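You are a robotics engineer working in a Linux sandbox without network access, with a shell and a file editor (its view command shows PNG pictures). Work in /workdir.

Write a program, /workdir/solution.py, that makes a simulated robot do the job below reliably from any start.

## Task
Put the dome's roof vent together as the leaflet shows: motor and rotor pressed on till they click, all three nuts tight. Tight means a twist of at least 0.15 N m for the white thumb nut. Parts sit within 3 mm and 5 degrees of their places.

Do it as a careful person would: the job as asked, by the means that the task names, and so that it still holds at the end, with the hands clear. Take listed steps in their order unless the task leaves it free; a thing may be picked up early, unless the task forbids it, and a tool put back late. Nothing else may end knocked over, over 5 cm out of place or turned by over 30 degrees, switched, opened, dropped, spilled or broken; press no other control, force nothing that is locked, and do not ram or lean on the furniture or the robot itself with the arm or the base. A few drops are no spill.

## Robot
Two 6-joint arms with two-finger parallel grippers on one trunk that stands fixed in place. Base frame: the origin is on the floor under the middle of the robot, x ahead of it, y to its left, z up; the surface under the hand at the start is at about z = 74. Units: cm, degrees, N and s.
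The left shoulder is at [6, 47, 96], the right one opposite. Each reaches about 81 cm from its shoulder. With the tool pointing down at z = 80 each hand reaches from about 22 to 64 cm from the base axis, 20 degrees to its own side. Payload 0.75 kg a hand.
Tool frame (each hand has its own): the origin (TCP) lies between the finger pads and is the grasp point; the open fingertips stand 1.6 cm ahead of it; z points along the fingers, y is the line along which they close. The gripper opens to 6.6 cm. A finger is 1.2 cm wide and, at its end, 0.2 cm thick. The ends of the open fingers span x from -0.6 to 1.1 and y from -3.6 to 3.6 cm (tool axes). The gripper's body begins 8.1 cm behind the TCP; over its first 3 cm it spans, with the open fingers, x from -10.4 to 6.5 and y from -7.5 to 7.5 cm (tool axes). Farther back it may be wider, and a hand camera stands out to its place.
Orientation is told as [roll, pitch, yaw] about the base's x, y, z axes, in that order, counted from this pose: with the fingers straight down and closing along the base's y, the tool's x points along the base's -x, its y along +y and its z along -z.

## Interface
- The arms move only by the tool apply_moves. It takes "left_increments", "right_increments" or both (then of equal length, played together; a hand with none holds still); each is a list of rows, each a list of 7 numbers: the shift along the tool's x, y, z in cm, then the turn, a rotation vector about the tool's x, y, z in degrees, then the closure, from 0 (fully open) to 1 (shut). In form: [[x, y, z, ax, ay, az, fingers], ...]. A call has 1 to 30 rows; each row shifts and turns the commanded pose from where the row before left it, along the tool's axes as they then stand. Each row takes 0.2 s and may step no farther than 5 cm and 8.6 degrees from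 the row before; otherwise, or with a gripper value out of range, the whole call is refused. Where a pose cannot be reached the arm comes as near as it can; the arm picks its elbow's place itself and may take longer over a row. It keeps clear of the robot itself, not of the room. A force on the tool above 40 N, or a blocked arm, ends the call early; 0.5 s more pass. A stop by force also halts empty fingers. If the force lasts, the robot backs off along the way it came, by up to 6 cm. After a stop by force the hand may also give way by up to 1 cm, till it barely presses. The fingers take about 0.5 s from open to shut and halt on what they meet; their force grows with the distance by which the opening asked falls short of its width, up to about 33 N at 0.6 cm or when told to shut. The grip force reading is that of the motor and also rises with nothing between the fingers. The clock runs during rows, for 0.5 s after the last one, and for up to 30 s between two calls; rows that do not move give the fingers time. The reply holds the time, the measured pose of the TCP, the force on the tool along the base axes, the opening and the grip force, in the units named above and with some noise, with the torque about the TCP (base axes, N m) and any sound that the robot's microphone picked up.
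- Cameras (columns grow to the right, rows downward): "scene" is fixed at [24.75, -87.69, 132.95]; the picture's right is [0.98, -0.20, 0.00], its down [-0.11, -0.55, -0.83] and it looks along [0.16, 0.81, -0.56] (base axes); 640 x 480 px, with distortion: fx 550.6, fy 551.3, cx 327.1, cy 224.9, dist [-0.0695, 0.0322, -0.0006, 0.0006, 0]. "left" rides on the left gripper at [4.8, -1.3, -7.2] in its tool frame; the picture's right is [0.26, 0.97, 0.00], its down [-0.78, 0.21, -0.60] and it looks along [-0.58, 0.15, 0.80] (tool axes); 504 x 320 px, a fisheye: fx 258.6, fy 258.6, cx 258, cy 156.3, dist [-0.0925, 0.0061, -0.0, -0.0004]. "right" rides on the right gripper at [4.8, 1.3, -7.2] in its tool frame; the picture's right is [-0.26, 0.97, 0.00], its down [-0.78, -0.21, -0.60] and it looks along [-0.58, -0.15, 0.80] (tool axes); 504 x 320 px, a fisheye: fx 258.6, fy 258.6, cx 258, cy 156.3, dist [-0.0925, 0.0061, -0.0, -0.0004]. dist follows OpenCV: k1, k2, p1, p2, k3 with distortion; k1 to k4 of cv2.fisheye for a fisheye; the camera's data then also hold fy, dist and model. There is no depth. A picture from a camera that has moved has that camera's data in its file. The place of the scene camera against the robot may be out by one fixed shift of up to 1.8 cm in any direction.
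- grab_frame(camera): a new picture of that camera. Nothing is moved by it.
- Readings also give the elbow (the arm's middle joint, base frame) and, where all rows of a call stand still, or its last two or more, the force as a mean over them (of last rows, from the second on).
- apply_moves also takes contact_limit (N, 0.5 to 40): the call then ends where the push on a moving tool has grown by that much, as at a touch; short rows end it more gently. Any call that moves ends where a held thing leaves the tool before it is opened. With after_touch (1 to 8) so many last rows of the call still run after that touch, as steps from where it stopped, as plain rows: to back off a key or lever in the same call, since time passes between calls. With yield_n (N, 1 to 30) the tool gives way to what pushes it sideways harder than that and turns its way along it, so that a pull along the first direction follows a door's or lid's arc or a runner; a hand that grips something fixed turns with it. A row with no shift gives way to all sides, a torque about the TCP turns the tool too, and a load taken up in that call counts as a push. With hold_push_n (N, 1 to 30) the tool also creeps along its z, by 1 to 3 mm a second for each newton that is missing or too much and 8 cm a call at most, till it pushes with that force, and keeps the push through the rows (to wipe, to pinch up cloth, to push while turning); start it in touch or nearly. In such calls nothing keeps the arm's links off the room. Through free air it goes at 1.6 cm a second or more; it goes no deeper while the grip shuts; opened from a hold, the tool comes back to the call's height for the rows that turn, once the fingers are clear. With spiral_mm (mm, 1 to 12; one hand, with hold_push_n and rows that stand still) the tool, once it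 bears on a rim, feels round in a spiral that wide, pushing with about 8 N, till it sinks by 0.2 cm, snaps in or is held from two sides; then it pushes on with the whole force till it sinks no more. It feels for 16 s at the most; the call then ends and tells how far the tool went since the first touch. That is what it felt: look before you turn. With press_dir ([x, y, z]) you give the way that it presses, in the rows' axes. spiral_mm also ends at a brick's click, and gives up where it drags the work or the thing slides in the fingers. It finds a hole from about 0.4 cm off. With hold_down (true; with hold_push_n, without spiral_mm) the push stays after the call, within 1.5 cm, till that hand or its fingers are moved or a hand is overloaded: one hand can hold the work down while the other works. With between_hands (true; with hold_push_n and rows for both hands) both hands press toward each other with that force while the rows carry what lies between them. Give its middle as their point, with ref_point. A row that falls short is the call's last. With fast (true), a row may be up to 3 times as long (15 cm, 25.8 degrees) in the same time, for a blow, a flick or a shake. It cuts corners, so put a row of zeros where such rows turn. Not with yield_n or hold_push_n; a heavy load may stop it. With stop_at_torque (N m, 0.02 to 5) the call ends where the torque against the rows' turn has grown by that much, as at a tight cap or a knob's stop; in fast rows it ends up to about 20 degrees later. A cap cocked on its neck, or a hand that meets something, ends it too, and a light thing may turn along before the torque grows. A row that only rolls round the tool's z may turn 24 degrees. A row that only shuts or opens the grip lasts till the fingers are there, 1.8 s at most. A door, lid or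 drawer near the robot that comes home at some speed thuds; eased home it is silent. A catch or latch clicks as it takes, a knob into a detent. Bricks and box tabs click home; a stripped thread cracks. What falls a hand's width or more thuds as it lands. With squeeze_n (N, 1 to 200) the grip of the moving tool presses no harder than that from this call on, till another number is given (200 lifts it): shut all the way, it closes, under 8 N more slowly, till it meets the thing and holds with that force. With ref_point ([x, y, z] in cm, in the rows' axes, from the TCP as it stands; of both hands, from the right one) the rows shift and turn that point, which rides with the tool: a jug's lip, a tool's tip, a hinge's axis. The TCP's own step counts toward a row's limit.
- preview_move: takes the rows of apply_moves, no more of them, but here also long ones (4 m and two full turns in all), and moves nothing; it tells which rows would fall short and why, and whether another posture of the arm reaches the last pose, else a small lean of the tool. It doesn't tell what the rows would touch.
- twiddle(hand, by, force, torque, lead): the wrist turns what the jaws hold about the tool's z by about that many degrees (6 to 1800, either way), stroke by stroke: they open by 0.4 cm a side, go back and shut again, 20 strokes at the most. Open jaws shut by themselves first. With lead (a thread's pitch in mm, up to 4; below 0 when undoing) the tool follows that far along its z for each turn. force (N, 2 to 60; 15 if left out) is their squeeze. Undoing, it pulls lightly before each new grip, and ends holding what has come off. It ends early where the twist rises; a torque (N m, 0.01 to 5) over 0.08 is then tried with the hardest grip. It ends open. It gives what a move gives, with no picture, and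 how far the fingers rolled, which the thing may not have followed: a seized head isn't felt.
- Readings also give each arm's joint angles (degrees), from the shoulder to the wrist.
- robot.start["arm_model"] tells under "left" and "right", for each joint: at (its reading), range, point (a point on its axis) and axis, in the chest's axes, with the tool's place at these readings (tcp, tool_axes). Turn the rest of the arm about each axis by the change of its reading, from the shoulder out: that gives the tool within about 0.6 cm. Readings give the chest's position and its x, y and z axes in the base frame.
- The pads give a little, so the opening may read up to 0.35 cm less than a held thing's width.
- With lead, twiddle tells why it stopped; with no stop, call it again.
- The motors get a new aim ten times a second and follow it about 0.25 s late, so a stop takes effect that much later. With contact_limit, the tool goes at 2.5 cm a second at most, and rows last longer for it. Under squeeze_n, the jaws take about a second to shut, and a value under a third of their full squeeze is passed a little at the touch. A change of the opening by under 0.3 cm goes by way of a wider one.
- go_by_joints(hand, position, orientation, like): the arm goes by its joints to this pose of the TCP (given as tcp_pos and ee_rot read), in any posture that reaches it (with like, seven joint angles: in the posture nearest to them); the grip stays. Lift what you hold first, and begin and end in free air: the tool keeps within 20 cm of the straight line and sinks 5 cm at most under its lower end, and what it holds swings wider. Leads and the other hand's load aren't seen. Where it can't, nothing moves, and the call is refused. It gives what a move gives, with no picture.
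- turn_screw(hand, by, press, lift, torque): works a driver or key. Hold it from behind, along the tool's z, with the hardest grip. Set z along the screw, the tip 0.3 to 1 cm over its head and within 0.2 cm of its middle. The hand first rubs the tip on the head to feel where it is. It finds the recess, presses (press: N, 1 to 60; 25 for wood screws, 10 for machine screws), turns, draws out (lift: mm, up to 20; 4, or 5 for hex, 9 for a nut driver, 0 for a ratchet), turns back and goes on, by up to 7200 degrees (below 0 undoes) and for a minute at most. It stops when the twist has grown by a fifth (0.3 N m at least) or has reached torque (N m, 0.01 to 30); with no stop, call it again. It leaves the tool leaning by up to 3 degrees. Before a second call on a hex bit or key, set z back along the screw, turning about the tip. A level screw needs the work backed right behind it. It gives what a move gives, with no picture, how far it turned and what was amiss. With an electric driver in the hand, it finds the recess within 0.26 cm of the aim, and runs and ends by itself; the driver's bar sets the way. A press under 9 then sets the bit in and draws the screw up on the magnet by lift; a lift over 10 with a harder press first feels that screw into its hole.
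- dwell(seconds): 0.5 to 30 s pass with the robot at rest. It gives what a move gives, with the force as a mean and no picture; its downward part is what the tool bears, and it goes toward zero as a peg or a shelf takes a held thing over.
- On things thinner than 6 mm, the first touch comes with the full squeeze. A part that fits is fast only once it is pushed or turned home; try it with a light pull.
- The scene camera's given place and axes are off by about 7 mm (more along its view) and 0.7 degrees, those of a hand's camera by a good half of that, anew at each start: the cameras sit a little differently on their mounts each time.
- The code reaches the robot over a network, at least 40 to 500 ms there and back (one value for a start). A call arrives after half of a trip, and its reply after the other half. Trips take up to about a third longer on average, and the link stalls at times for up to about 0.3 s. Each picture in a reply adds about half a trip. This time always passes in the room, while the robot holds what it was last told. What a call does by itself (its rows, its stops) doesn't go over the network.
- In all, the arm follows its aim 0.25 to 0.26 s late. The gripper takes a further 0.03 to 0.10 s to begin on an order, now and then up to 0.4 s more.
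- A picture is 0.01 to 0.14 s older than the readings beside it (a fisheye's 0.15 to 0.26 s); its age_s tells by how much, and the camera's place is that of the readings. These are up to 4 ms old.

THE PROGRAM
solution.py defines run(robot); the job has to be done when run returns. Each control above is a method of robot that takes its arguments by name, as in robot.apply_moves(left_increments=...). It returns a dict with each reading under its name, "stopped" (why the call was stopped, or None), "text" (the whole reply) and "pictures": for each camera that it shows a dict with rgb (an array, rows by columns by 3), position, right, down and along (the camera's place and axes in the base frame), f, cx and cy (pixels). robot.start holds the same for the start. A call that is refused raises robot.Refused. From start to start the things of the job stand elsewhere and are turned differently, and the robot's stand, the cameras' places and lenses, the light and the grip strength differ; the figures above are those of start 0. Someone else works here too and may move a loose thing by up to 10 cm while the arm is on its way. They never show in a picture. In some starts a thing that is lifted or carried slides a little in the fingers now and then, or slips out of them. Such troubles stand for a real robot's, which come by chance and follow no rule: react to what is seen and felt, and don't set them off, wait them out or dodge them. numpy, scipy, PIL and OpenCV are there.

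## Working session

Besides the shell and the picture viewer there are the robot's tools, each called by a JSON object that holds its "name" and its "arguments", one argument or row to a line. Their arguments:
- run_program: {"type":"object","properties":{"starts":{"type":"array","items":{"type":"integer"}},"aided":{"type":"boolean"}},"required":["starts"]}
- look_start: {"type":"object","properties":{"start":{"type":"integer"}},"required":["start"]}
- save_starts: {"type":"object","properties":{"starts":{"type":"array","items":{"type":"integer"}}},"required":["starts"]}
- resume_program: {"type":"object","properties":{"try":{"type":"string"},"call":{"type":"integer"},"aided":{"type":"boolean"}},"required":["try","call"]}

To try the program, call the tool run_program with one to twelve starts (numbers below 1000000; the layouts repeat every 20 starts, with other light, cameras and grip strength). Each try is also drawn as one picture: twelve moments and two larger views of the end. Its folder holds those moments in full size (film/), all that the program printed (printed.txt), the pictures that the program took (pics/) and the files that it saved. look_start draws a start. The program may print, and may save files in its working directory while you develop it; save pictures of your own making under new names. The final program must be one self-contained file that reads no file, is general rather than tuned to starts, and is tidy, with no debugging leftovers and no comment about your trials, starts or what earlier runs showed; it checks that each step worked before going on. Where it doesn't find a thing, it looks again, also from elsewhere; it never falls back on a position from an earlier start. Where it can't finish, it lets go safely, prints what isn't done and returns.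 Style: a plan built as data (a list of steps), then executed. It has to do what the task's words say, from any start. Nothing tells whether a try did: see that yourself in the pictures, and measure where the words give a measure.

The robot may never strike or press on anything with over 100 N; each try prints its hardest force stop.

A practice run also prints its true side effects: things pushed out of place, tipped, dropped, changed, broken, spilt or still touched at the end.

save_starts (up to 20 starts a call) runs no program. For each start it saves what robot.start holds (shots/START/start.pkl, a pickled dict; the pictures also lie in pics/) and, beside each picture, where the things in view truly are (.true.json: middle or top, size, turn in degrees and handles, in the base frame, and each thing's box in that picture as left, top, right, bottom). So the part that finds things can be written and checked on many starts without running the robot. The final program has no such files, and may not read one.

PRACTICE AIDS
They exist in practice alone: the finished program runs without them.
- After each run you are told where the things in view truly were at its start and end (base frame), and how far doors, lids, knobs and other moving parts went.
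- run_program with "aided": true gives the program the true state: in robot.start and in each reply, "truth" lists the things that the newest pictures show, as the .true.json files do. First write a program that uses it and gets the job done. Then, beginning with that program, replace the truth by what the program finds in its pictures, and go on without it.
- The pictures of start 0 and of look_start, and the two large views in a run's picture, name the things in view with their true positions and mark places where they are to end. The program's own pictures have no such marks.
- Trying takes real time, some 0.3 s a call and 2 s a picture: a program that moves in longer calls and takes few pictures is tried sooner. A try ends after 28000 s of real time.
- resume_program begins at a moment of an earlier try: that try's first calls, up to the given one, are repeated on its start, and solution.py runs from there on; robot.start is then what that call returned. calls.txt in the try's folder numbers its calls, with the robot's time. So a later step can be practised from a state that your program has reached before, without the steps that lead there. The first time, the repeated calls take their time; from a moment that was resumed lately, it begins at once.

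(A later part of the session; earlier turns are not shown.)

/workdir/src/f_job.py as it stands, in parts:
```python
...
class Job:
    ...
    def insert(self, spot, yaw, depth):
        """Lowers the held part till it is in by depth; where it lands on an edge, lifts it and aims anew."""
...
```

```bash
cd /workdir; sed -n 1380,1861p solution.py
```

```text
            tool = self.holding_at(hand, -edge, hand.facing(place) + aside)
            tool = pose(place[:3, 3] + edge, turn(lean * tool[:3, 1])) @ tool
            again = shifted(pinch(part, place, self.right.facing(place), part.most_tilt), 2 * heading(self.right.facing(place)))
            points = np.concatenate([apply(tool, bulk), apply(place, part.rim)])
            crowding = sum(min(self.crowding(points, margin), 1) for margin in (-0.8, 0, 1, 2))
            return 100 * (not self.right.reaches(again)) + 50 * crowding + 0.3 * abs(aside) + apart(place, hand.tool), tool, place
        spots = [spot[:2, 3] for spot in self.spots]
        places = [pose([*(one + share * (other - one)), TABLE]) for one in spots for other in spots for share in (0.25, 0.5)]
        ways = sorted((way(place, aside) for place in places for aside in (0, -40, 40, -80, 80)), key=lambda way: way[0])
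        _, tool, place = next((way for way in ways if hand.manages(way[1], 155) and hand.clears_body(way[1])), ways[0])
        self.travel(hand, shifted(tool, 2 * UP))
        hand.settle(shifted(tool, 1.0 * UP), 0.3, 0.3)
        self.touch_down(hand)
        place = place if lean == TOPPLING else hand.tool @ hand.grasp
        self.let_go(hand, 5)
        self.loose.append((part, place if lean_of(place) > 35 else upright(place)))
        return self.loose[-1][1]

    def touch_down(self, hand):
        """Lowers a hand until something bears it."""
        for _ in range(8):
            before = hand.tool[2, 3]
            hand.bear(7)
            if before - hand.tool[2, 3] < 0.15:
                return

    def let_go(self, hand, lift):
        """Opens the fingers a little where they are, and draws them off."""
        hand.bear(0)
        hand.grip(min(hand.width + 1.4, FULL_WIDTH))
        hand.move(shifted(hand.tool, 2 * UP), shifted(hand.tool, lift * UP), step=1.5)

    def draw_nearer(self):
        """Slides the vent by its nearest stud if it stands too far from an arm to be worked on."""
        hand = self.right

        def at(stud):
            place = upright(self.site @ pose(stud + (NUT.seat - 0.35) * UP))
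            return pinch(NUT, place, hand.facing(place), 0)
        for _ in range(3):
            way = np.zeros(3)
            for arm in hand.pair * 3:
                out = (self.site[:3, 3] + way - arm.arm.shoulder) * [1, 1, 0]
                way -= max(norm(out) - WORKING_REACH[arm.side], 0) * unit(out)
            if norm(way) < 2:
                return
            near = min(STUDS, key=lambda stud: hand.overreach(at(stud)))
            self.make_room_for(hand)
            hand.opening = NUT.opening
            self.travel(hand, shifted(at(near), 3 * UP))
            self.see_vent(hand.look())
            hand.settle(at(near), 0.15)
            hand.grip(0)
            hand.move(shifted(hand.tool, way + 0.15 * UP), step=0.3, free=False)
            self.let_go(hand, 5)
            self.site = shifted(self.site, way)
            self.find_vent()
        raise Trouble("the housing stands out of reach")

    # fitting

    def see_vent(self, picture, *hiding, pivot=np.zeros(3)):
        """Measures the vent in a picture of the right camera; hiding gives parts, with their poses, that cover some of it."""
        sight = Sight(picture, self.vent, covers=[(part.cover, place) for part, place in hiding])
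        fit = self.fit_vent(sight, [1, 1, 0.5, 1, 1, 4], 24, pivot)
        if fit.score < (0.62 if self.topped else 0.42):
            raise Trouble("the housing was not seen where it had stood")
        self.site = self.right.level(fit.place)
        picture.camera = self.right.tool @ self.right.mount

    def gauge(self):
        """Looks at the held part and the vent together; gives the part's pose in the vent's frame."""
        hand = self.right
        picture = hand.look()
        held = self.check_load(hand, picture)
        if hand.load is HOOD:
            sits = self.side_view(inverse(self.site) @ held)
            if sits is None:
                raise Trouble("the hood and the housing were not both seen from the side")
            self.site = held @ inverse(sits)
        else:
            self.see_vent(picture, (hand.load, held))
        return inverse(self.site) @ hand.tool @ hand.grasp

    def stand_by(self):
        """Brings the left camera to where it sees under the hood, which hides the studs from the right one."""
        hand, yaw = self.left, self.left.facing(self.site)
        beside = (pose(self.site[:3, 3] + 10 * UP - back * heading(yaw - 10), hand_axes(yaw - 15, 25)) for back in range(15, 40))
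        target = hand.first_in_reach(beside)
        if apart(hand.tool, target) > 3:
            hand.opening, self.site_from_left = FULL_WIDTH, upright(self.site)
            self.travel(hand, target)

    def side_view(self, guess):
        """The hood's pose in the vent's frame as the left camera sees it."""
        picture, spread, reaches = self.left.look(), [1.5, 1.5, 1.5, 3, 3, 6], (10, 7, 5, 3, 2, 2)
        hood = track(Sight(picture, HOOD.shape), self.site_from_left @ guess, spread, 40, reaches, 24)
        below = Sight(picture, WITH_SCREEN, covers=[(HOOD.shape, hood.place)])
        vent = best(track(below, start, spread, 24, tries=4) for start in (self.site_from_left, hood.place @ inverse(guess)))
        if min(hood.score, vent.score) < 0.47:
            return None
        self.site_from_left = self.left.level(vent.place)
        return inverse(vent.place) @ hood.place

    def over(self, spot, z, yaw):
        """The right tool's pose that has its load at height z over a spot of the vent, the hand turned to about yaw."""
        hand = self.right
        tool = self.holding_at(hand, apply(self.site, spot + z * UP), yaw)
        if hand.load is HOOD:
            thirds = round(bearing((inverse(self.site) @ tool @ hand.grasp)[:3, 0]) / 120)
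            return self.site @ pose(z * UP, turn([0, 0, 120 * thirds])) @ inverse(hand.grasp)
        if hand.load is NUT:
            return pose(apply(self.site, spot + z * UP), hand_axes(yaw)) @ pose(-hand.grasp[:3, 3])
        return tool

    def insert(self, spot, yaw, depth):
        """Lowers the held part till it is in by depth; where it lands on an edge, lifts it and aims anew."""
        hand, part = self.right, self.right.load
        self.gauge()
        hand.settle(self.over(spot, part.entry + 1.2, yaw), 0.2, 0.3)
        for attempt in range(8):
            aim = spot + 0.05 * np.sqrt(max(attempt - 1, 0)) * heading(137 * attempt)
            for within in (0.1, 0.1, 0.14):
                miss = self.gauge()[:3, 3] - aim - (part.entry + 0.4) * UP
                if norm(miss[:2]) < within and abs(miss[2]) < 0.25:
                    break
                hand.settle(self.over(aim, part.entry + 0.4, yaw), 0.07)
            target = self.over(aim, part.entry - depth - 0.25, yaw)
            hand.trim(target, hand.miss(target)[2], free=False)
            sits = self.gauge()
            if sits[2, 3] < part.entry - 0.5 * depth and norm(sits[:2, 3] - spot[:2]) < 0.25:
                hand.caught = True
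                return
            hand.move(self.over(spot, part.entry + 1.0, yaw), step=1)
        raise Trouble(f"the {part.name} did not go in")

    def between_studs(self):
        """The right hand's yaw at which its fingers open between the studs."""
        facing = self.right.facing(self.site)
        return facing + wrap(bearing(self.site[:3, 0]) + 30 - facing, 120)

    def fit_in_seat(self, part, picture):
        """Measures the vent; gives a sight of the part in its seat, and the best fit to that however the part is turned."""
        self.see_vent(picture, (part, self.site @ pose(part.seat * UP)))
        sight = Sight(picture, part.shape, covers=[(HOUSING.shape, self.site)])
        seats = spun(self.site @ pose(part.seat * UP), part.period)
        spread = [0.02, 0.02, 0.1, 0.3, 0.3, 10 if part.period else 0.1]
        return sight, best(Fit([sight], seat, spread, (4, 3, 2, 2)) for seat in seats)

    def sits(self, part):
        """Looks for a part on the middle of the vent; gives its pose in the vent's frame, or None."""
        if part is HOOD:
            self.stand_by()
            return self.side_view(pose(HOOD.seat * UP))
        yaw = self.between_studs()
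        picture = self.look_from(self.right, pose(self.site[:3, 3] + 12 * UP - 1.5 * heading(yaw), hand_axes(yaw)))
        sight, fit = self.fit_in_seat(part, picture)
        least = 0.4 if part is MOTOR else 0.5
        if fit.score < least:
            fit = recognise(sight, apply(self.site, part.entry * UP), part.period)
        there = fit.score > least and (part is not MOTOR or shows_shaft(sight, fit.place))
        return inverse(self.site) @ fit.place if there else None

    def is_seated(self, part):
        """Whether a part has clicked into its seat or is seen in it; one that is only near it counts as loose."""
        if part.snaps and self.right.clicks > 0:
            return True
        sits = self.sits(part)
        if sits is None:
            return False
        self.forget(part, self.site)
        if norm(sits[:2, 3]) < 0.3 and lean_of(sits) < 4 and abs(sits[2, 3] - part.seat) < 0.35:
            return True
        self.loose.append((part, self.site @ sits))
        return False

    def push(self):
        """Sets the held part down in its seat; one that snaps in is pressed harder till it clicks."""
        hand = self.right
        self.touch_down(hand)
        for force in (8, 12, 15):
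            if hand.load.snaps and hand.clicks <= 0:
                hand.bear(force)

    def stands_pull(self):
        """Pulls lightly on the held part in its seat; tells whether the housing rose with it."""
        hand = self.right
        hand.bear(0)
        sat = pose(hand.load.seat * UP, (inverse(self.site) @ hand.tool @ hand.grasp)[:3, :3])
        hand.settle(shifted(hand.tool, 1.2 * UP), 0.6, 0.25)
        return self.comes_along(hand, sat)

    def press_home(self, part):
        """Takes a fresh grip on a part in its seat and presses it in; where no click is heard, tries it with a pull."""
        hand, yaw = self.right, self.between_studs()
        hand.opening = self.opening_for(part, self.site)
        for lift in (3, 0.2):
            _, fit = self.fit_in_seat(part, hand.look())
            hand.settle(shifted(pinch(part, upright(fit.place), yaw, 0), lift * UP), 0.1)
        self.clasp(part, fit.place)
        self.push()
        if hand.clicks <= 0:
            hand.clicks = int(self.stands_pull())
            if not hand.clicks:
                self.insert(np.zeros(3), yaw, 0.25)
            self.push()
        self.let_go(hand, 5)
        if hand.clicks <= 0:
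            raise Trouble(f"the {part.name} did not click")

    def set_on(self, part):
        """Brings a part to the middle of the vent, pushes it into place and lets go."""
        hand = self.right
        hand.clicks = 0
        self.draw_nearer()
        self.fetch(part)
        yaw = hand.facing(self.site) + 25 if part is HOOD else self.between_studs()
        self.travel(hand, self.over(np.zeros(3), STUD_TOP + 2, yaw))
        if part is HOOD:
            self.stand_by()
        self.insert(np.zeros(3), yaw, 0.25 if part is MOTOR else 0.6)
        self.push()
        self.let_go(hand, 5)
        if not self.is_seated(part):
            raise Trouble(f"the {part.name} was not seen in its seat")

    def mount(self, part, built):
        """Puts a part on the middle of the vent, unless an earlier attempt has left it there, and makes it fast."""
        if not (self.brought is part and self.is_seated(part)):
            self.set_on(part)
        if part.snaps and self.right.clicks <= 0:
            self.press_home(part)
        self.vent, self.home, self.brought = built, self.site, None
        self.wanted.remove(part)

    # nuts

    def stroke_start(self, stud):
        """The hand's yaw over a stud from which the wrist can roll farthest clockwise."""
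        return self.right.facing(self.site @ pose(STUDS[stud])) + STROKE / 2

    def nut_place(self, stud):
        """Where the nut on a stud should be after the turns it has had."""
        height = NUT.seat + THREAD_PITCH * max(THREAD_TURNS - self.turned[stud] / 360, 0)
        return upright(self.site @ pose(STUDS[stud] + height * UP))

    def see_nut(self, stud):
        """Measures the vent; gives the pose, in its frame, of the nut on this stud, or None."""
        picture = self.right.look()
        self.see_vent(picture, (NUT, self.nut_place(stud)), pivot=STUDS[stud])
        fit = track(Sight(picture, NUT.shape), self.nut_place(stud), [0.03, 0.03, 0.3, 1, 1, 0.1], 4)
        return inverse(self.site) @ fit.place if fit.score > 0.4 else None

    def find_nut(self, stud):
        """Brings the empty hand over a stud; gives the pose, in the vent's frame, of the nut on it, or None."""
        hand = self.right
        hand.opening = NUT.opening
        self.travel(hand, shifted(pinch(NUT, self.nut_place(stud), self.stroke_start(stud) - STROKE / 2, 0), 3 * UP))
        return self.see_nut(stud)

    def start_nut(self, stud):
        """Sets a nut on a stud, unless one is there, and gives it its first turn; ends with a fresh grip on it."""
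        hand = self.right
        self.present(stud)
        if stud not in self.turned or self.find_nut(stud) is None:
            self.fetch(NUT)
            self.travel(hand, self.over(STUDS[stud], STUD_TOP + 3, self.stroke_start(stud) - STROKE / 2))
            hand.roll(-STROKE / 2 - hand.rolled)
            self.turned[stud] = 0
            self.insert(STUDS[stud], self.stroke_start(stud), 0.28)
            self.stroke(stud)
        self.grip_nut(stud)

    def hold_down(self, stud):
        """Holds the vent to the bench with the left fingertips, across the hood from a stud and clear of the right hand."""
        hand = self.left
        if self.pressing is not None:
            if hand.command is not self.pressing:
                hand.send(between(hand.command, self.pressing, 0.5, 2)[:-1] + [self.pressing])
            return
        if self.sits(HOOD) is None:
            raise Trouble("the vent was not seen from the side")
        across = unit(self.site[:3, :3] @ STUDS[stud])
        spot = self.site_from_left[:3, 3] - 5.7 * heading(bearing(across)) + (NUT.seat + 0.7) * UP
        yaws = np.linspace(bearing(across), bearing(spot - hand.arm.shoulder), 20)
        tool = min((pose(spot, hand_axes(yaw, 64)) @ FROM_TIPS for yaw in yaws), key=lambda tool: max(hand.overreach(tool), -1))
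        if not hand.reaches(tool):
            raise Trouble("the vent stands out of the left hand's reach")
        hand.opening = 0
        self.travel(hand, shifted(tool, 4 * UP))
        hand.settle(shifted(tool, 1.2 * UP), 0.4, 0.4)
        wrist = pose(-WRIST_LENGTH * UP)
        for nod in range(3, 13, 2):
            target = tool @ wrist @ pose(rotation=turn([0, nod, 0])) @ inverse(wrist)
            hand.move(target, step=0.4, free=False)
            if hand.miss(target)[2] < -1.5:
                self.pressing = hand.command
                return
        raise Trouble("the left fingertips did not come to rest on the hood")

    def lift_off(self):
        """Takes the left fingertips off the hood."""
        if self.pressing is not None:
            self.pressing = None
            self.left.move(shifted(self.left.tool, 4 * UP), step=1)

    def clasp(self, part, place):
        """Shuts the right hand on a part that sits on the vent."""
        hand = self.right
        hand.grip(0)
        if abs(hand.width - part.width) > 0.3:
            raise Trouble(f"the fingers did not close on the {part.name}")
        hand.load, hand.grasp, hand.caught = part, inverse(hand.tool) @ place, True
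        hand.grasp[1, 3] = 0

    def grip_nut(self, stud):
        """Takes a fresh grip on the nut on a stud, with the wrist rolled back; gives the height at which the nut was seen."""
        hand = self.right
        if hand.load:
            hand.bear(0)
            hand.grip(NUT.opening)
        elif apart(hand.tool, self.nut_place(stud)) > 2:
            self.find_nut(stud)
        hand.roll(-STROKE / 2 - hand.rolled)
        for _ in range(4):
            nut = self.see_nut(stud)
            if nut is None:
                raise Trouble("the nut was not seen on its stud")
            target = pinch(NUT, self.nut_place(stud), self.stroke_start(stud), 0)
            far = norm(hand.miss(target)[:3]) > 0.7
            hand.settle(target, 0.15, 0.2)
            if not far:
                break
        self.clasp(NUT, self.nut_place(stud))
        return nut[2, 3]

    def stroke(self, stud):
        """Turns the held nut as far as the wrist goes, slowly near the thread's end; tells whether it ran freely."""
        hand, first, turns = self.right, self.right.rolled, self.turned[stud] / 360
        hand.bear(2 if 0.5 < turns < THREAD_TURNS + 1 else 7)
        free = hand.roll(STROKE / 2 - first, 23.5 if turns < THREAD_TURNS - 1.2 else 10, stop_at_torque=FIRM)
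        self.turned[stud] += hand.rolled - first
        return free and hand.twist < SLACK

    def wring(self, stud):
        """Turns the held nut on slowly, as far as one grip keeps its hold; gives the highest twist that it stood."""
        hand, twists = self.right, [0.0]
        hand.bear(4)
        while len(twists) <= 4 and twists[-1] < TIGHT:
            hand.roll(14, 1.5)
            self.turned[stud] += 14
            twists.append(hand.twist)
        return max(twists)

    def tighten(self, stud):
        """Screws a nut down till it has stood a firm twist in three grips, or in two if one reached the full measure."""
        if not self.right.load:
            self.start_nut(stud)
        free, proofs, heights = True, 0, []
        for _ in range(THREAD_TURNS + 12):
            if self.pressing is not None or not free or self.turned[stud] / 360 > THREAD_TURNS - 1.6:
                self.hold_down(stud)
            twist = 0.0 if free else self.wring(stud)
            proofs += (twist > FIRM) + (twist > TIGHT)
            free = twist < SLACK and self.stroke(stud)
            heights.append(self.grip_nut(stud))
            if proofs >= 3 and min(heights[-3:]) < NUT.seat + 0.25:
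                self.tight.append(stud)
                self.vent, self.brought = self.vent.carrying(NUT.shape, STUDS[stud] + NUT.seat * UP), None
                return
            self.present(stud, 2)
            if not self.right.load:
                self.grip_nut(stud)
        raise Trouble("the nut did not come tight on the hood")

    def present(self, stud, leeway=1.5):
        """Turns a stud to the front, where the right hand works on it while the left holds the vent."""
        self.place_vent(self.front(self.home) - bearing(STUDS[stud]), leeway)

    def restore(self):
        """Turns the finished vent back to how the housing stood."""
        self.place_vent(bearing(self.home[:3, 0]), 0.7)

    def place_vent(self, yaw, leeway):
        """Turns and slides the vent by the hood's knob till it stands at home with this yaw."""
        hand = self.right

        def knob(lift):
            place = upright(self.site @ pose((HOOD.seat + lift) * UP))
            return pinch(HOOD, place, hand.facing(place) - spin / 2, 0)
        for _ in range(4):
            spin = wrap(yaw - bearing(self.site[:3, 0]))
            if abs(spin) < 20 * leeway and apart(self.site, self.home) < 1.5 + leeway:
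                return
            self.lift_off()
            if hand.load:
                self.let_go(hand, 3)
            self.make_room_for(hand)
            self.draw_nearer()
            hand.roll(spin / 2 - hand.rolled)
            hand.opening = FULL_WIDTH
            self.travel(hand, knob(3))
            for lift in (2, 0):
                self.see_vent(hand.look())
                hand.settle(knob(lift), 0.2, 0.2)
            self.clasp(HOOD, self.site @ pose(HOOD.seat * UP))
            hand.bear(0)
            hand.roll(-spin, 8)
            if apart(self.site, self.home) > 1.2:
                hand.move(shifted(hand.tool, gap(self.home, self.site)[:3] * [1, 1, 0]), step=0.4, free=False)
            self.site = upright(hand.tool @ hand.grasp) @ pose(-HOOD.seat * UP)
            self.let_go(hand, 4)
            self.find_vent()
        raise Trouble("the vent did not turn with the hand")

    # when things go wrong

    def recover(self):
        """Leaves both hands empty and above everything; a load that does not come along freely is let go of."""
        self.mishap = self.by_vent(HOOD, self.right.tool) and (self.right.caught or not self.right.load)
        self.lift_off()
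        for hand in (self.left, self.right):
            if hand.load and not hand.caught:
                hand.caught = True
                hand.move(shifted(hand.tool, 3 * UP), step=0.5)
            elif hand.load or hand.tool[2, 3] < TABLE + 12:
                self.let_go(hand, 5)
        for hand in (self.left, self.right):
            if abs(hand.rolled) > 90 and lean_of(hand.tool) > 160:
                self.make_room_for(hand)
                hand.roll(-hand.rolled)
            if hand.load:
                self.make_room_for(hand)
                self.put_down(hand)

    def withdraw(self):
        """Lets go of everything and takes both hands off to the sides."""
        self.recover()
        self.rest(self.left)
        self.rest(self.right)


PLAN = [
    ("find the housing and the parts", Job.survey, ()),
    ("press the motor into its cup till it clicks", Job.mount, (MOTOR, WITH_MOTOR)),
    ("press the rotor onto the shaft till it clicks", Job.mount, (ROTOR, WITH_ROTOR)),
    ("set the screen on its ledge", Job.mount, (SCREEN, WITH_SCREEN)),
    ("set the hood on the studs", Job.mount, (HOOD, WITH_HOOD)),
    ("start the first nut", Job.start_nut, (0,)),
    ("tighten the first nut", Job.tighten, (0,)),
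    ("start the second nut", Job.start_nut, (1,)),
    ("tighten the second nut", Job.tighten, (1,)),
    ("start the third nut", Job.start_nut, (2,)),
    ("tighten the third nut", Job.tighten, (2,)),
    ("turn the vent back to how it stood", Job.restore, ()),
    ("take the hands clear", Job.withdraw, ()),
]
ATTEMPTS = 6


def carry_out(job, name, action, arguments):
    """Tries a step until it has worked; tells whether it did."""
    for attempt in range(ATTEMPTS):
        try:
            if attempt:
                job.recover()
                job.find_vent()
            action(job, *arguments)
            return True
        except Trouble as trouble:
            print(f"{name}: {trouble}")
    return False


def run(robot):
    job = Job(robot)
    for index, step in enumerate(PLAN):
        if not carry_out(job, *step):
            print("Not done: " + "; ".join(name for name, _, _ in PLAN[index:]))
            carry_out(job, *PLAN[-1])
            return
    print("The vent is put together.")
```

View /workdir/runs/058_start1013/film.png

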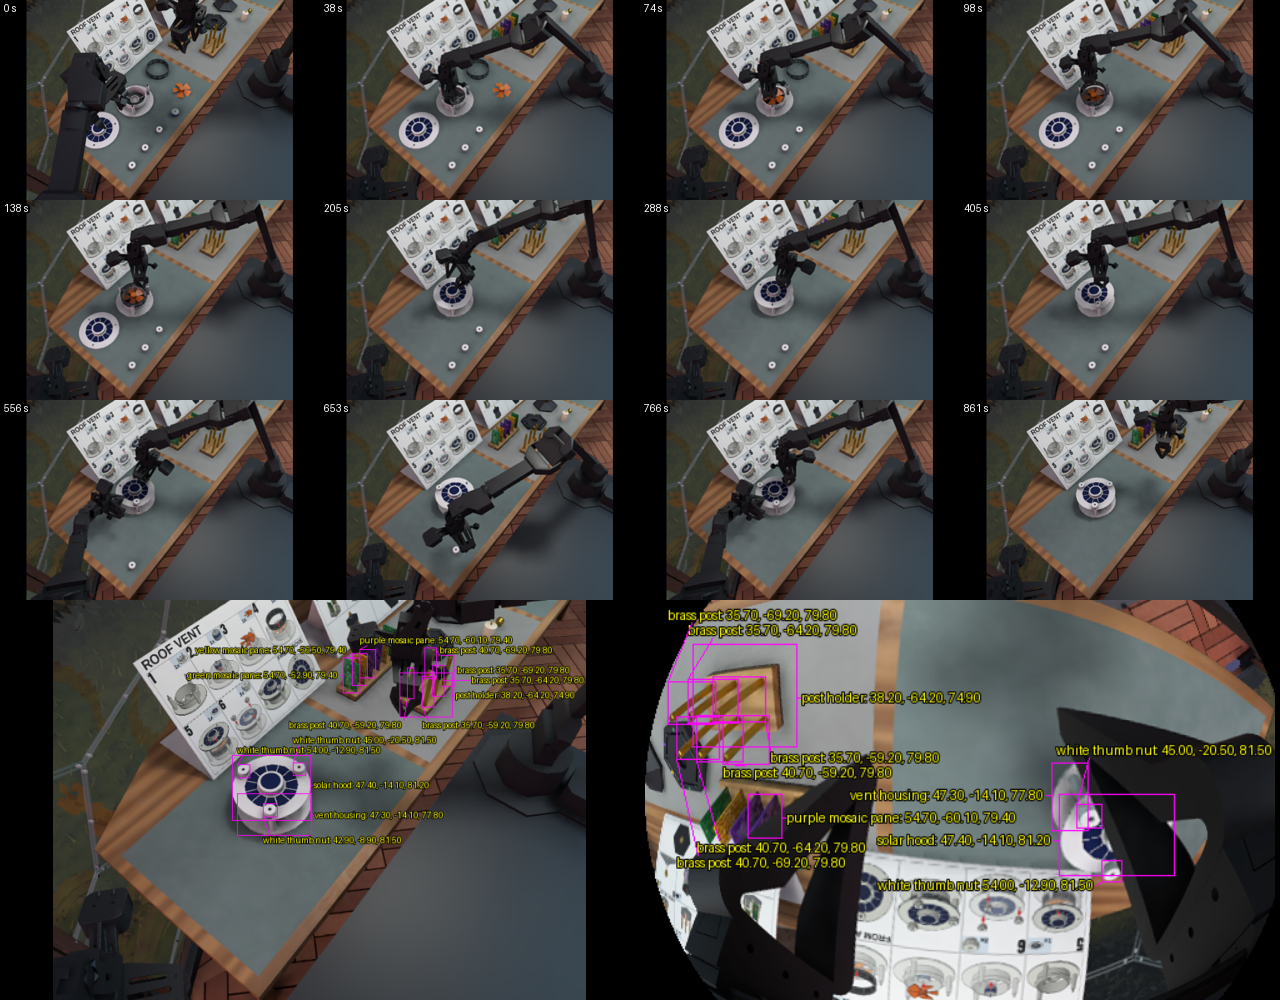

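```bash
cd /workdir; ls runs/058_start1042/pics | head -24; for r in 057_start1000 057_start1002 058_start1042; do ls runs/$r/pics/*.png | wc -l; done
cat > /tmp/sheet.py <<'E'
import sys,glob,json,cv2,numpy as np
def sheet(files,out,cols,scale=1.0,labels=None):
    ims=[]
    for i,f in enumerate(files):
        im=cv2.imread(f); im=cv2.resize(im,None,fx=scale,fy=scale,interpolation=cv2.INTER_AREA)
        cv2.putText(im,labels[i] if labels else f.split('/')[-1],(4,14),0,0.45,(0,255,255),1); ims.append(im)
    while len(ims)%cols: ims.append(np.zeros_like(ims[0]))
    cv2.imwrite(out,np.vstack([np.hstack(ims[i:i+cols]) for i in range(0,len(ims),cols)]))
if __name__=="__main__":
    runs=sorted(glob.glob('runs/057_*')+glob.glob('runs/058_*'))
    sheet([sorted(glob.glob(r+'/film/*.png'))[-1] for r in runs],'/tmp/ends.png',6,0.5,[r[5:] for r in runs])
    for r in ('057_start1000','057_start1002','058_start1042'):
        print(r)
        for f in sorted(glob.glob(f'runs/{r}/pics/*.json')):
            d=json.load(open(f)); print(f.split('/')[-1][:-5],np.round(d['position']).astype(int).tolist(),end='; ')
        print()
E
python3 /tmp/sheet.py | cut -c1-4200
```

```text
000_left.json
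000_left.png
000_right.json
000_right.png
000_scene.json
000_scene.png
004_right.json
004_right.png
006_right.json
006_right.png
009_right.json
009_right.png
011_right.json
011_right.png
015_right.json
015_right.png
019_right.json
019_right.png
022_right.json
022_right.png
024_right.json
024_right.png
027_right.json
027_right.png
186
134
127
057_start1000
000_left [30, 5, 110]; 000_right [33, -35, 110]; 000_scene [-6, 50, 177]; 004_right [24, -22, 107]; 006_right [41, -20, 98]; 009_right [25, -22, 107]; 011_right [24, -8, 104]; 015_right [25, -22, 91]; 020_right [26, -21, 86]; 023_right [26, -20, 84]; 025_right [26, -20, 84]; 028_right [44, -15, 93]; 030_right [44, -15, 87]; 034_right [44, -15, 86]; 037_right [44, -15, 86]; 039_right [44, -15, 86]; 047_right [44, -15, 86]; 049_right [44, -15, 86]; 051_right [44, -15, 85]; 062_right [30, -33, 90]; 067_right [32, -32, 86]; 072_right [32, -32, 84]; 075_right [32, -32, 84]; 078_right [44, -15, 93]; 080_right [44, -15, 89]; 087_right [44, -15, 88]; 089_right [44, -15, 87]; 098_right [45, -36, 90]; 102_right [49, -40, 86]; 106_right [49, -40, 84]; 108_right [49, -40, 84]; 111_right [46, -20, 93]; 113_right [47, -19, 89]; 119_right [47, -20, 89]; 123_right [47, -20, 89]; 125_right [46, -20, 88]; 132_right [42, -16, 93]; 136_right [43, -2, 86]; 140_right [43, 0, 81]; 143_right [44, 0, 79]; 147_right [44, 1, 79]; 149_right [44, 1, 79]; 153_right [41, -20, 88]; 154_left [38, 7, 89]; 158_right [42, -19, 88]; 159_left [38, 7, 89]; 163_right [42, -20, 87]; 164_left [38, 7, 89]; 166_right [42, -20, 87]; 167_left [38, 7, 89]; 174_right [42, -19, 87]; 175_left [38, 7, 89]; 177_right [42, -20, 88]; 178_left [38, 7, 89]; 181_right [42, -20, 87]; 182_left [38, 7, 89]; 187_right [42, -20, 87]; 188_left [38, 7, 89]; 191_right [42, -19, 87];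 192_left [38, 7, 89]; 194_right [42, -20, 88]; 195_left [38, 7, 89]; 199_right [42, -20, 87]; 200_left [38, 7, 89]; 203_right [42, -20, 86]; 204_left [38, 7, 89]; 206_right [42, -20, 88]; 207_left [38, 7, 89]; 212_right [42, -20, 87]; 213_left [38, 7, 89]; 216_right [42, -20, 86]; 217_left [38, 7, 89]; 219_right [42, -20, 88]; 220_left [38, 7, 89]; 227_right [42, -20, 87]; 229_left [38, 7, 89]; 231_right [42, -20, 86]; 232_left [38, 7, 89]; 234_right [42, -20, 87]; 235_left [38, 7, 89]; 237_right [42, -20, 87]; 238_left [38, 7, 89]; 239_right [42, -20, 87]; 241_left [38, 7, 89]; 247_right [42, -20, 85]; 248_left [38, 7, 89]; 255_left [38, 7, 89]; 259_right [24, -14, 90]; 264_right [26, -12, 86]; 266_right [26, -12, 83]; 268_right [26, -12, 83]; 271_right [50, -18, 94]; 273_right [50, -19, 92]; 281_right [50, -19, 91]; 284_right [50, -19, 91]; 288_right [50, -19, 91]; 291_right [50, -19, 92]; 296_right [50, -19, 91]; 303_right [50, -19, 91]; 312_right [50, -19, 91]; 314_right [50, -19, 92]; 329_right [41, -18, 97]; 331_right [41, -21, 93]; 334_right [34, -34, 90]; 339_right [36, -33, 86]; 343_right [36, -33, 83]; 345_right [36, -33, 83]; 348_right [50, -19, 93]; 350_right [50, -19, 92]; 358_right [50, -19, 91]; 363_right [50, -19, 91]; 370_right [50, -19, 91]; 373_right [50, -19, 92]; 380_right [50, -19, 91]; 382_right [50, -19, 91]; 389_right [50, -19, 90]; 397_right [50, -19, 90]; 406_right [50, -18, 90]; 415_right [50, -19, 90]; 424_right [50, -18, 90]; 430_left [39, 7, 89]; 442_right [50, -18, 90]; 451_right [50, -18, 90]; 463_right [50, -18, 90]; 465_right [49, -18, 90]; 478_right [50, -18, 90]; 491_right [49, -18, 90]; 501_right [47, -17, 92]; 507_right [47, -17, 92]; 517_right [41, -17, 97]; 520_right [30, -10, 90]; 524_right [32, -8, 86]; 526_right [31, -8, 83];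 528_right [31, -8, 83]; 531_right [52, -19, 93]; 533_right [52, -19, 92]; 536_right [52, -19, 91]; 539_right [52, -19, 91]; 543_right [52, -19, 91]; 546_right [52, -19, 92]; 550_right [52, -19, 91]; 553_right [52, -19, 91]; 555_right [52, -19, 90]; 557_right [52, -19, 92]; 561_right [52, -19, 91]; 568_right [52, -19, 91]; 570_right [52, -19, 91]; 576_right [52, -19, 90]; 585_right [52, -19, 90]; 595_right [52, -19, 90]; 604_right [52, -19, 90]; 613_right [52, -19, 90]; 618_left [38, 8, 89]; 630_right [52, -19, 90]; 639_right [52, -18, 90]; 647_right [52, -18, 90]; 659_right [52, -19, 90]; 670_right [52, -19, 90]; 683_right [47, -17, 91]; 690_right [48, -17, 92]; 701_right [40, -17, 97]; 704_right [26, -2, 89]; 707_right [26, -8, 89]; 710_right [27, -8, 85]; 715_right [27, -8, 83]; 717_right [27, -8, 83]; 721_right [52, -18, 93]; 723_right [52, -18, 92]; 730_right [52, -18, 91]; 736_right [52, -18, 91]; 740_right [52, -18, 90]; 746_right [52, -
057_start1002
000_left [24, 4, 113]; 000_right [31, -29, 108]; 000_scene [28, -82, 139]; 003_right [24, -22, 107]; 006_right [39, -19, 97]; 008_right [24, -22, 107]; 011_right [22, -8, 105]; 015_right [23, -25, 91]; 018_right [25, -23, 87]; 022_right [25, -23, 84]; 025_right [25, -23, 84]; 027_right [44, -14, 93]; 030_right [44, -14, 87]; 037_right [44, -14, 87]; 040_right [44, -14, 86]; 042_right [44, -14, 87]; 050_right [44, -14, 87]; 054_right [44, -14, 87]; 057_right [44, -14, 86]; 067_right [32, -38, 90]; 072_right [35, -37, 86]; 076_right [35, -37, 84]; 079_right [35, -36, 84]; 081_right [43, -14, 93]; 084_right [44, -14, 90]; 087_right [44, -14, 89]; 089_right [44, -14, 88]; 099_right [45, -34, 90]; 103_right [50, -38, 87]; 107_right [50, -38, 85]; 109_right [50, -38, 85]; 111_right [46, -19, 94]; 114_right [46, -19, 90]; 121_right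 [46, -19, 89]; 125_right [46, -19, 89]; 127_right [46, -19, 88]; 134_right [42, -14, 93]; 138_right [44, -3, 87]; 140_right [50, -5, 87]; 143_right [44, 3, 88]; 145_right [44, -3, 86]; 149_right [44, -1, 81]; 156_right [45, 0, 79]; 160_right [45, 0, 79]; 162_right [45, 0, 79]; 166_right [40, -18, 88]; 167_left [38, 7, 89]; 171_right [42, -19, 88]; 172_left [38, 7, 89]; 175_right [41, -18, 87]; 176_left [38, 7, 89]; 179_right [41, -19, 86]; 180_left [38, 7, 89]; 186_left [38, 7, 89]; 191_right [28, -12, 90]; 196_right [29, -10, 86]; 200_right [29, -9, 84]; 202_right [29, -9, 84]; 205_right [49, -18, 93]; 208_right [49, -18, 92]; 211_right [49, -19, 91]; 213_right [49, -18, 91]; 215_right [49, -18, 91]; 217_right [49, -18, 92]; 222_right [49, -18, 92]; 228_right [49, -18, 91]; 232_right [49, -19, 91]; 239_right [49, -19, 90]; 248_right [49, -18, 90]; 256_right [49, -18, 90]; 265_right [49, -18, 90]; 273_right [49, -18, 90]; 278_left [38, 7, 89]; 290_right [49, -18, 90]; 299_right [49, -18, 90]; 313_right [49, -18, 90]; 322_right [48, -18, 90]; 335_right [46, -17, 92]; 343_right [46, -17, 92]; 356_right [41, -17, 97]; 360_right [27, -3, 90]; 364_right [28, -1, 86]; 371_right [28, -1, 84]; 373_right [28, -1, 84]; 375_right [28, -1, 84]; 378_right [52, -20, 94]; 380_right [52, -19, 91]; 385_right [52, -19, 91]; 388_right [52, -19, 91]; 391_right [52, -19, 90]; 397_right [53, -19, 90]; 407_right [52, -20, 90]; 415_right [52, -20, 90]; 424_right [52, -19, 90]; 432_right [52, -20, 90]; 436_left [38, 8, 88]; 453_right [52, -19, 90]; 464_right [52, -19, 90]; 475_right [52, -19, 90]; 484_right [52, -19, 90]; 495_right [47, -17, 92]; 498_right [47, -17, 92]; 508_right [40, -17, 98]; 513_left [33, 13, 90]; 517_left [32, 12, 86]; 519_left [32, 12, 84]; 522_left [32, 12, 83]; 524_left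 [32, 12, 83]; 538_right [28, -3, 90]; 542_right [30, -1, 86]; 547_right [41, -17, 97]; 549_right [24, -22, 108]; 552_right [26, -12, 90]; 556_right [26, -10, 86]; 558_right [26, -10, 84]; 560_right [26, -10, 84]; 564_right [52, -19, 93]; 566_right [52, -19, 92]; 571_right [52, -19, 91]; 574_right [52, -19, 91]; 576_right [52, -19, 90]; 582_right [53, -19, 90]; 593_right [52, -19, 90]; 602_right [52, -19, 90]; 610_right [52, -19, 90]; 619_right [52, -19, 90]; 623_left [38, 8, 89]; 635_right [52, -19, 90]; 645_right [52, -19, 90]; 657_right [52, -19, 90]; 665_right [52, -19, 90]; 676_right [48, -17, 92]; 677_right [48, -17, 92]; 686_right [40, -16, 97]; 
058_start1042
000_left [24, 5, 112]; 000_right [39, -30, 110]; 000_scene [20, -80, 140]; 004_right [24, -22, 107]; 006_right [39, -19, 97]; 009_right [23, -22, 107]; 011_right [22, -8, 105]; 015_right [23, -25, 91]; 019_right [25, -24, 87]; 022_right [25, -23, 84]; 024_right [25, -23, 84]; 027_right [44, -14, 93]; 029_right [44, -14, 87]; 031_right [44, -14, 86]; 034_right [44, -14, 86]; 043_right [32, -37, 90]; 048_right [35, -37, 86]; 054_right [40, -18, 98]; 057_right [23, -22, 108]; 060_right [28, -31, 91]; 065_right [30, -30, 86]; 068_right [30, -30, 84]; 071_right [30, -30, 84]; 073_right [44, -14, 93]; 076_right [44, -14, 90]; 082_right [44, -14, 89]; 089_right [44, -14, 89]; 092_right [44, -14, 88]; 100_right [45, -34, 90]; 105_right [50, -38, 87]; 109_right [50, -38, 85]; 112_right [50, -38, 85]; 114_right [46, -19, 94]; 118_right [46, -19, 90]; 121_right [46, -19, 89]; 123_right [46, -19, 88]; 130_right [42, -15, 93]; 134_right [44, -3, 86]; 136_right [49, -5, 87]; 139_right [44, 3, 88]; 141_right [44, -3, 85]; 148_right [44, -1, 81]; 151_right [45, 0, 79]; 154_right [45, 0, 79]; 157_right [41, -18, 89]; 158_left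 [38, 7, 89]; 161_right [41, -18, 88]; 162_left [38, 7, 89]; 164_right [42, -18, 88]; 165_left [38, 7, 89]; 168_right [42, -18, 88]; 169_left [38, 7, 89]; 172_right [41, -18, 86]; 173_left [38, 7, 89]; 179_left [38, 7, 89]; 184_right [28, -12, 90]; 187_right [29, -10, 86]; 192_right [29, -10, 84]; 194_right [29, -10, 84]; 197_right [49, -18, 93]; 199_right [49, -19, 92]; 207_right [49, -19, 91]; 213_right [49, -19, 91]; 222_right [50, -19, 90]; 229_right [49, -19, 90]; 239_right [49, -19, 90]; 248_right [49, -19, 90]; 258_right [49, -19, 90]; 267_right [49, -19, 90]; 271_left [39, 6, 89]; 283_right [49, -19, 90]; 293_right [50, -20, 90]; 296_right [49, -20, 90]; 310_right [49, -19, 89]; 323_right [49, -19, 90]; 337_right [46, -19, 92]; 339_right [46, -19, 91]; 352_right [40, -18, 97]; 355_right [28, -3, 90]; 360_right [28, -1, 86]; 367_right [28, -1, 84]; 369_right [28, -1, 84]; 373_right [52, -21, 93]; 375_right [52, -20, 92]; 381_right [52, -21, 91]; 387_right [52, -21, 91]; 391_right [52, -21, 90]; 398_right [52, -21, 90]; 407_right [52, -21, 90]; 417_right [52, -21, 90]; 425_right [52, -21, 90]; 434_right [52, -21, 90]; 438_left [39, 7, 87]; 455_right [52, -21, 90]; 466_right [52, -21, 90]; 474_right [52, -21, 90]; 483_right [52, -21, 90]; 493_right [47, -19, 92]; 495_right [47, -19, 92]; 506_right [40, -18, 97]; 511_left [33, 13, 90]; 514_left [32, 12, 85]; 518_left [32, 12, 83]; 520_left [32, 12, 83]; 532_right [28, -5, 90]; 537_right [30, -3, 86]; 542_right [30, -3, 84]; 544_right [30, -3, 84]; 547_right [52, -20, 93]; 549_right [53, -20, 92]; 554_right [53, -20, 91]; 556_right [53, -20, 91]; 558_right [53, -20, 91]; 564_right [53, -20, 90]; 574_right [53, -20, 90]; 582_right [53, -20, 90]; 591_right [53, -20, 90]; 599_right [53, -21, 90]; 603_left [39, 7, 89]; 618_right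 [53, -20, 90]; 626_right [53, -21, 90]; 633_right [53, -20, 90]; 646_right [53, -20, 90]; 656_right [53, -20, 90]; 668_right [48, -19, 91]; 674_right [49, -18, 92]; 686_right [40, -18, 97]; 
```

View /tmp/ends.png

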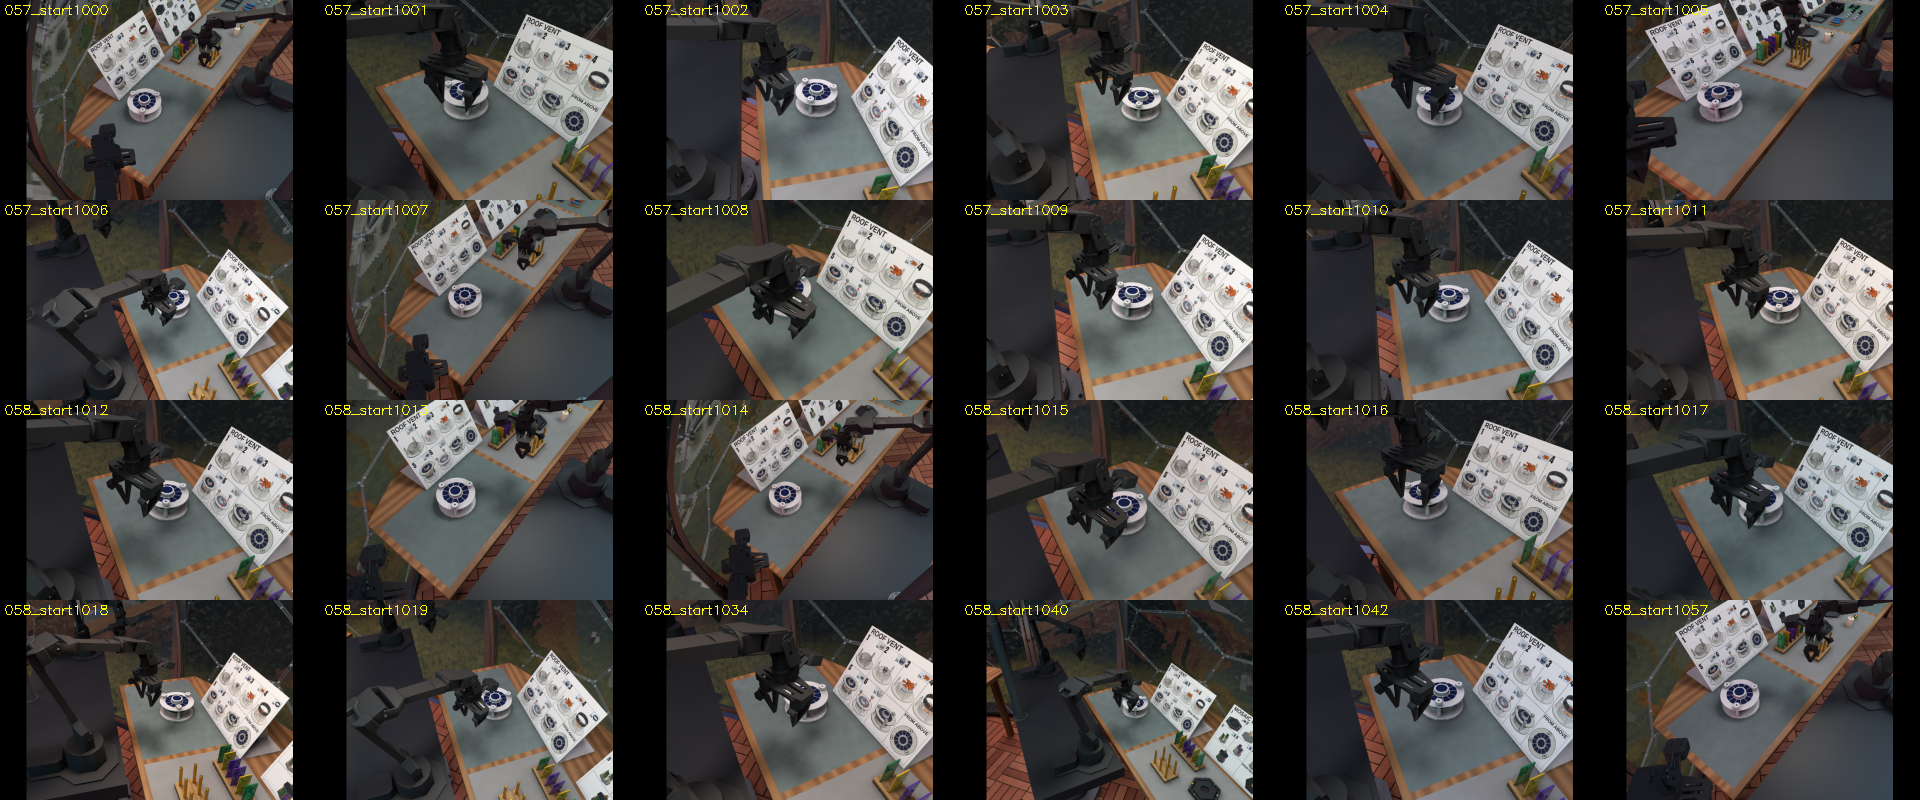

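```bash
cd /workdir; python3 - <<'E'
import sys; sys.path.insert(0,'/tmp')
from sheet import sheet
f=[f'runs/057_start1000/pics/{n}_right.png' for n in (303,312,314,329)]+[f'runs/057_start1002/pics/{n}_right.png' for n in (538,542,549,552)]+[f'runs/058_start1042/pics/{n:03d}_right.png' for n in (9,43,48,57)]
sheet(f,'/tmp/retries.png',4,0.9,[x.split('/')[1][4:]+' '+x.split('/')[-1][:3] for x in f])
E
```

```text
(no output)
```

View /tmp/retries.png

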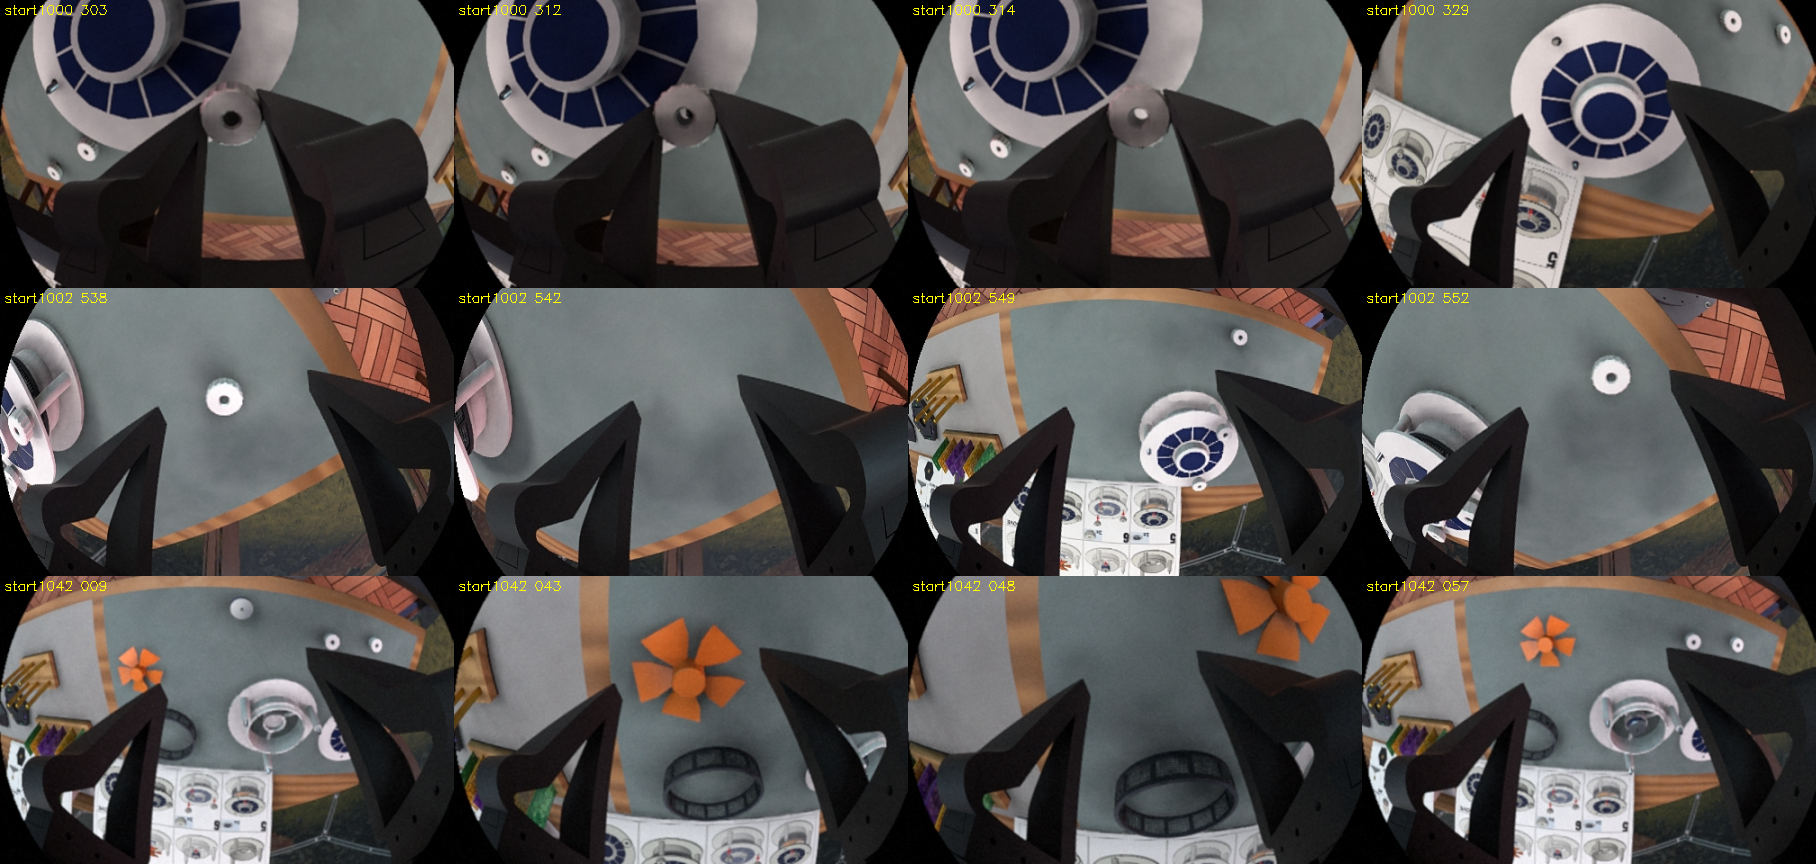

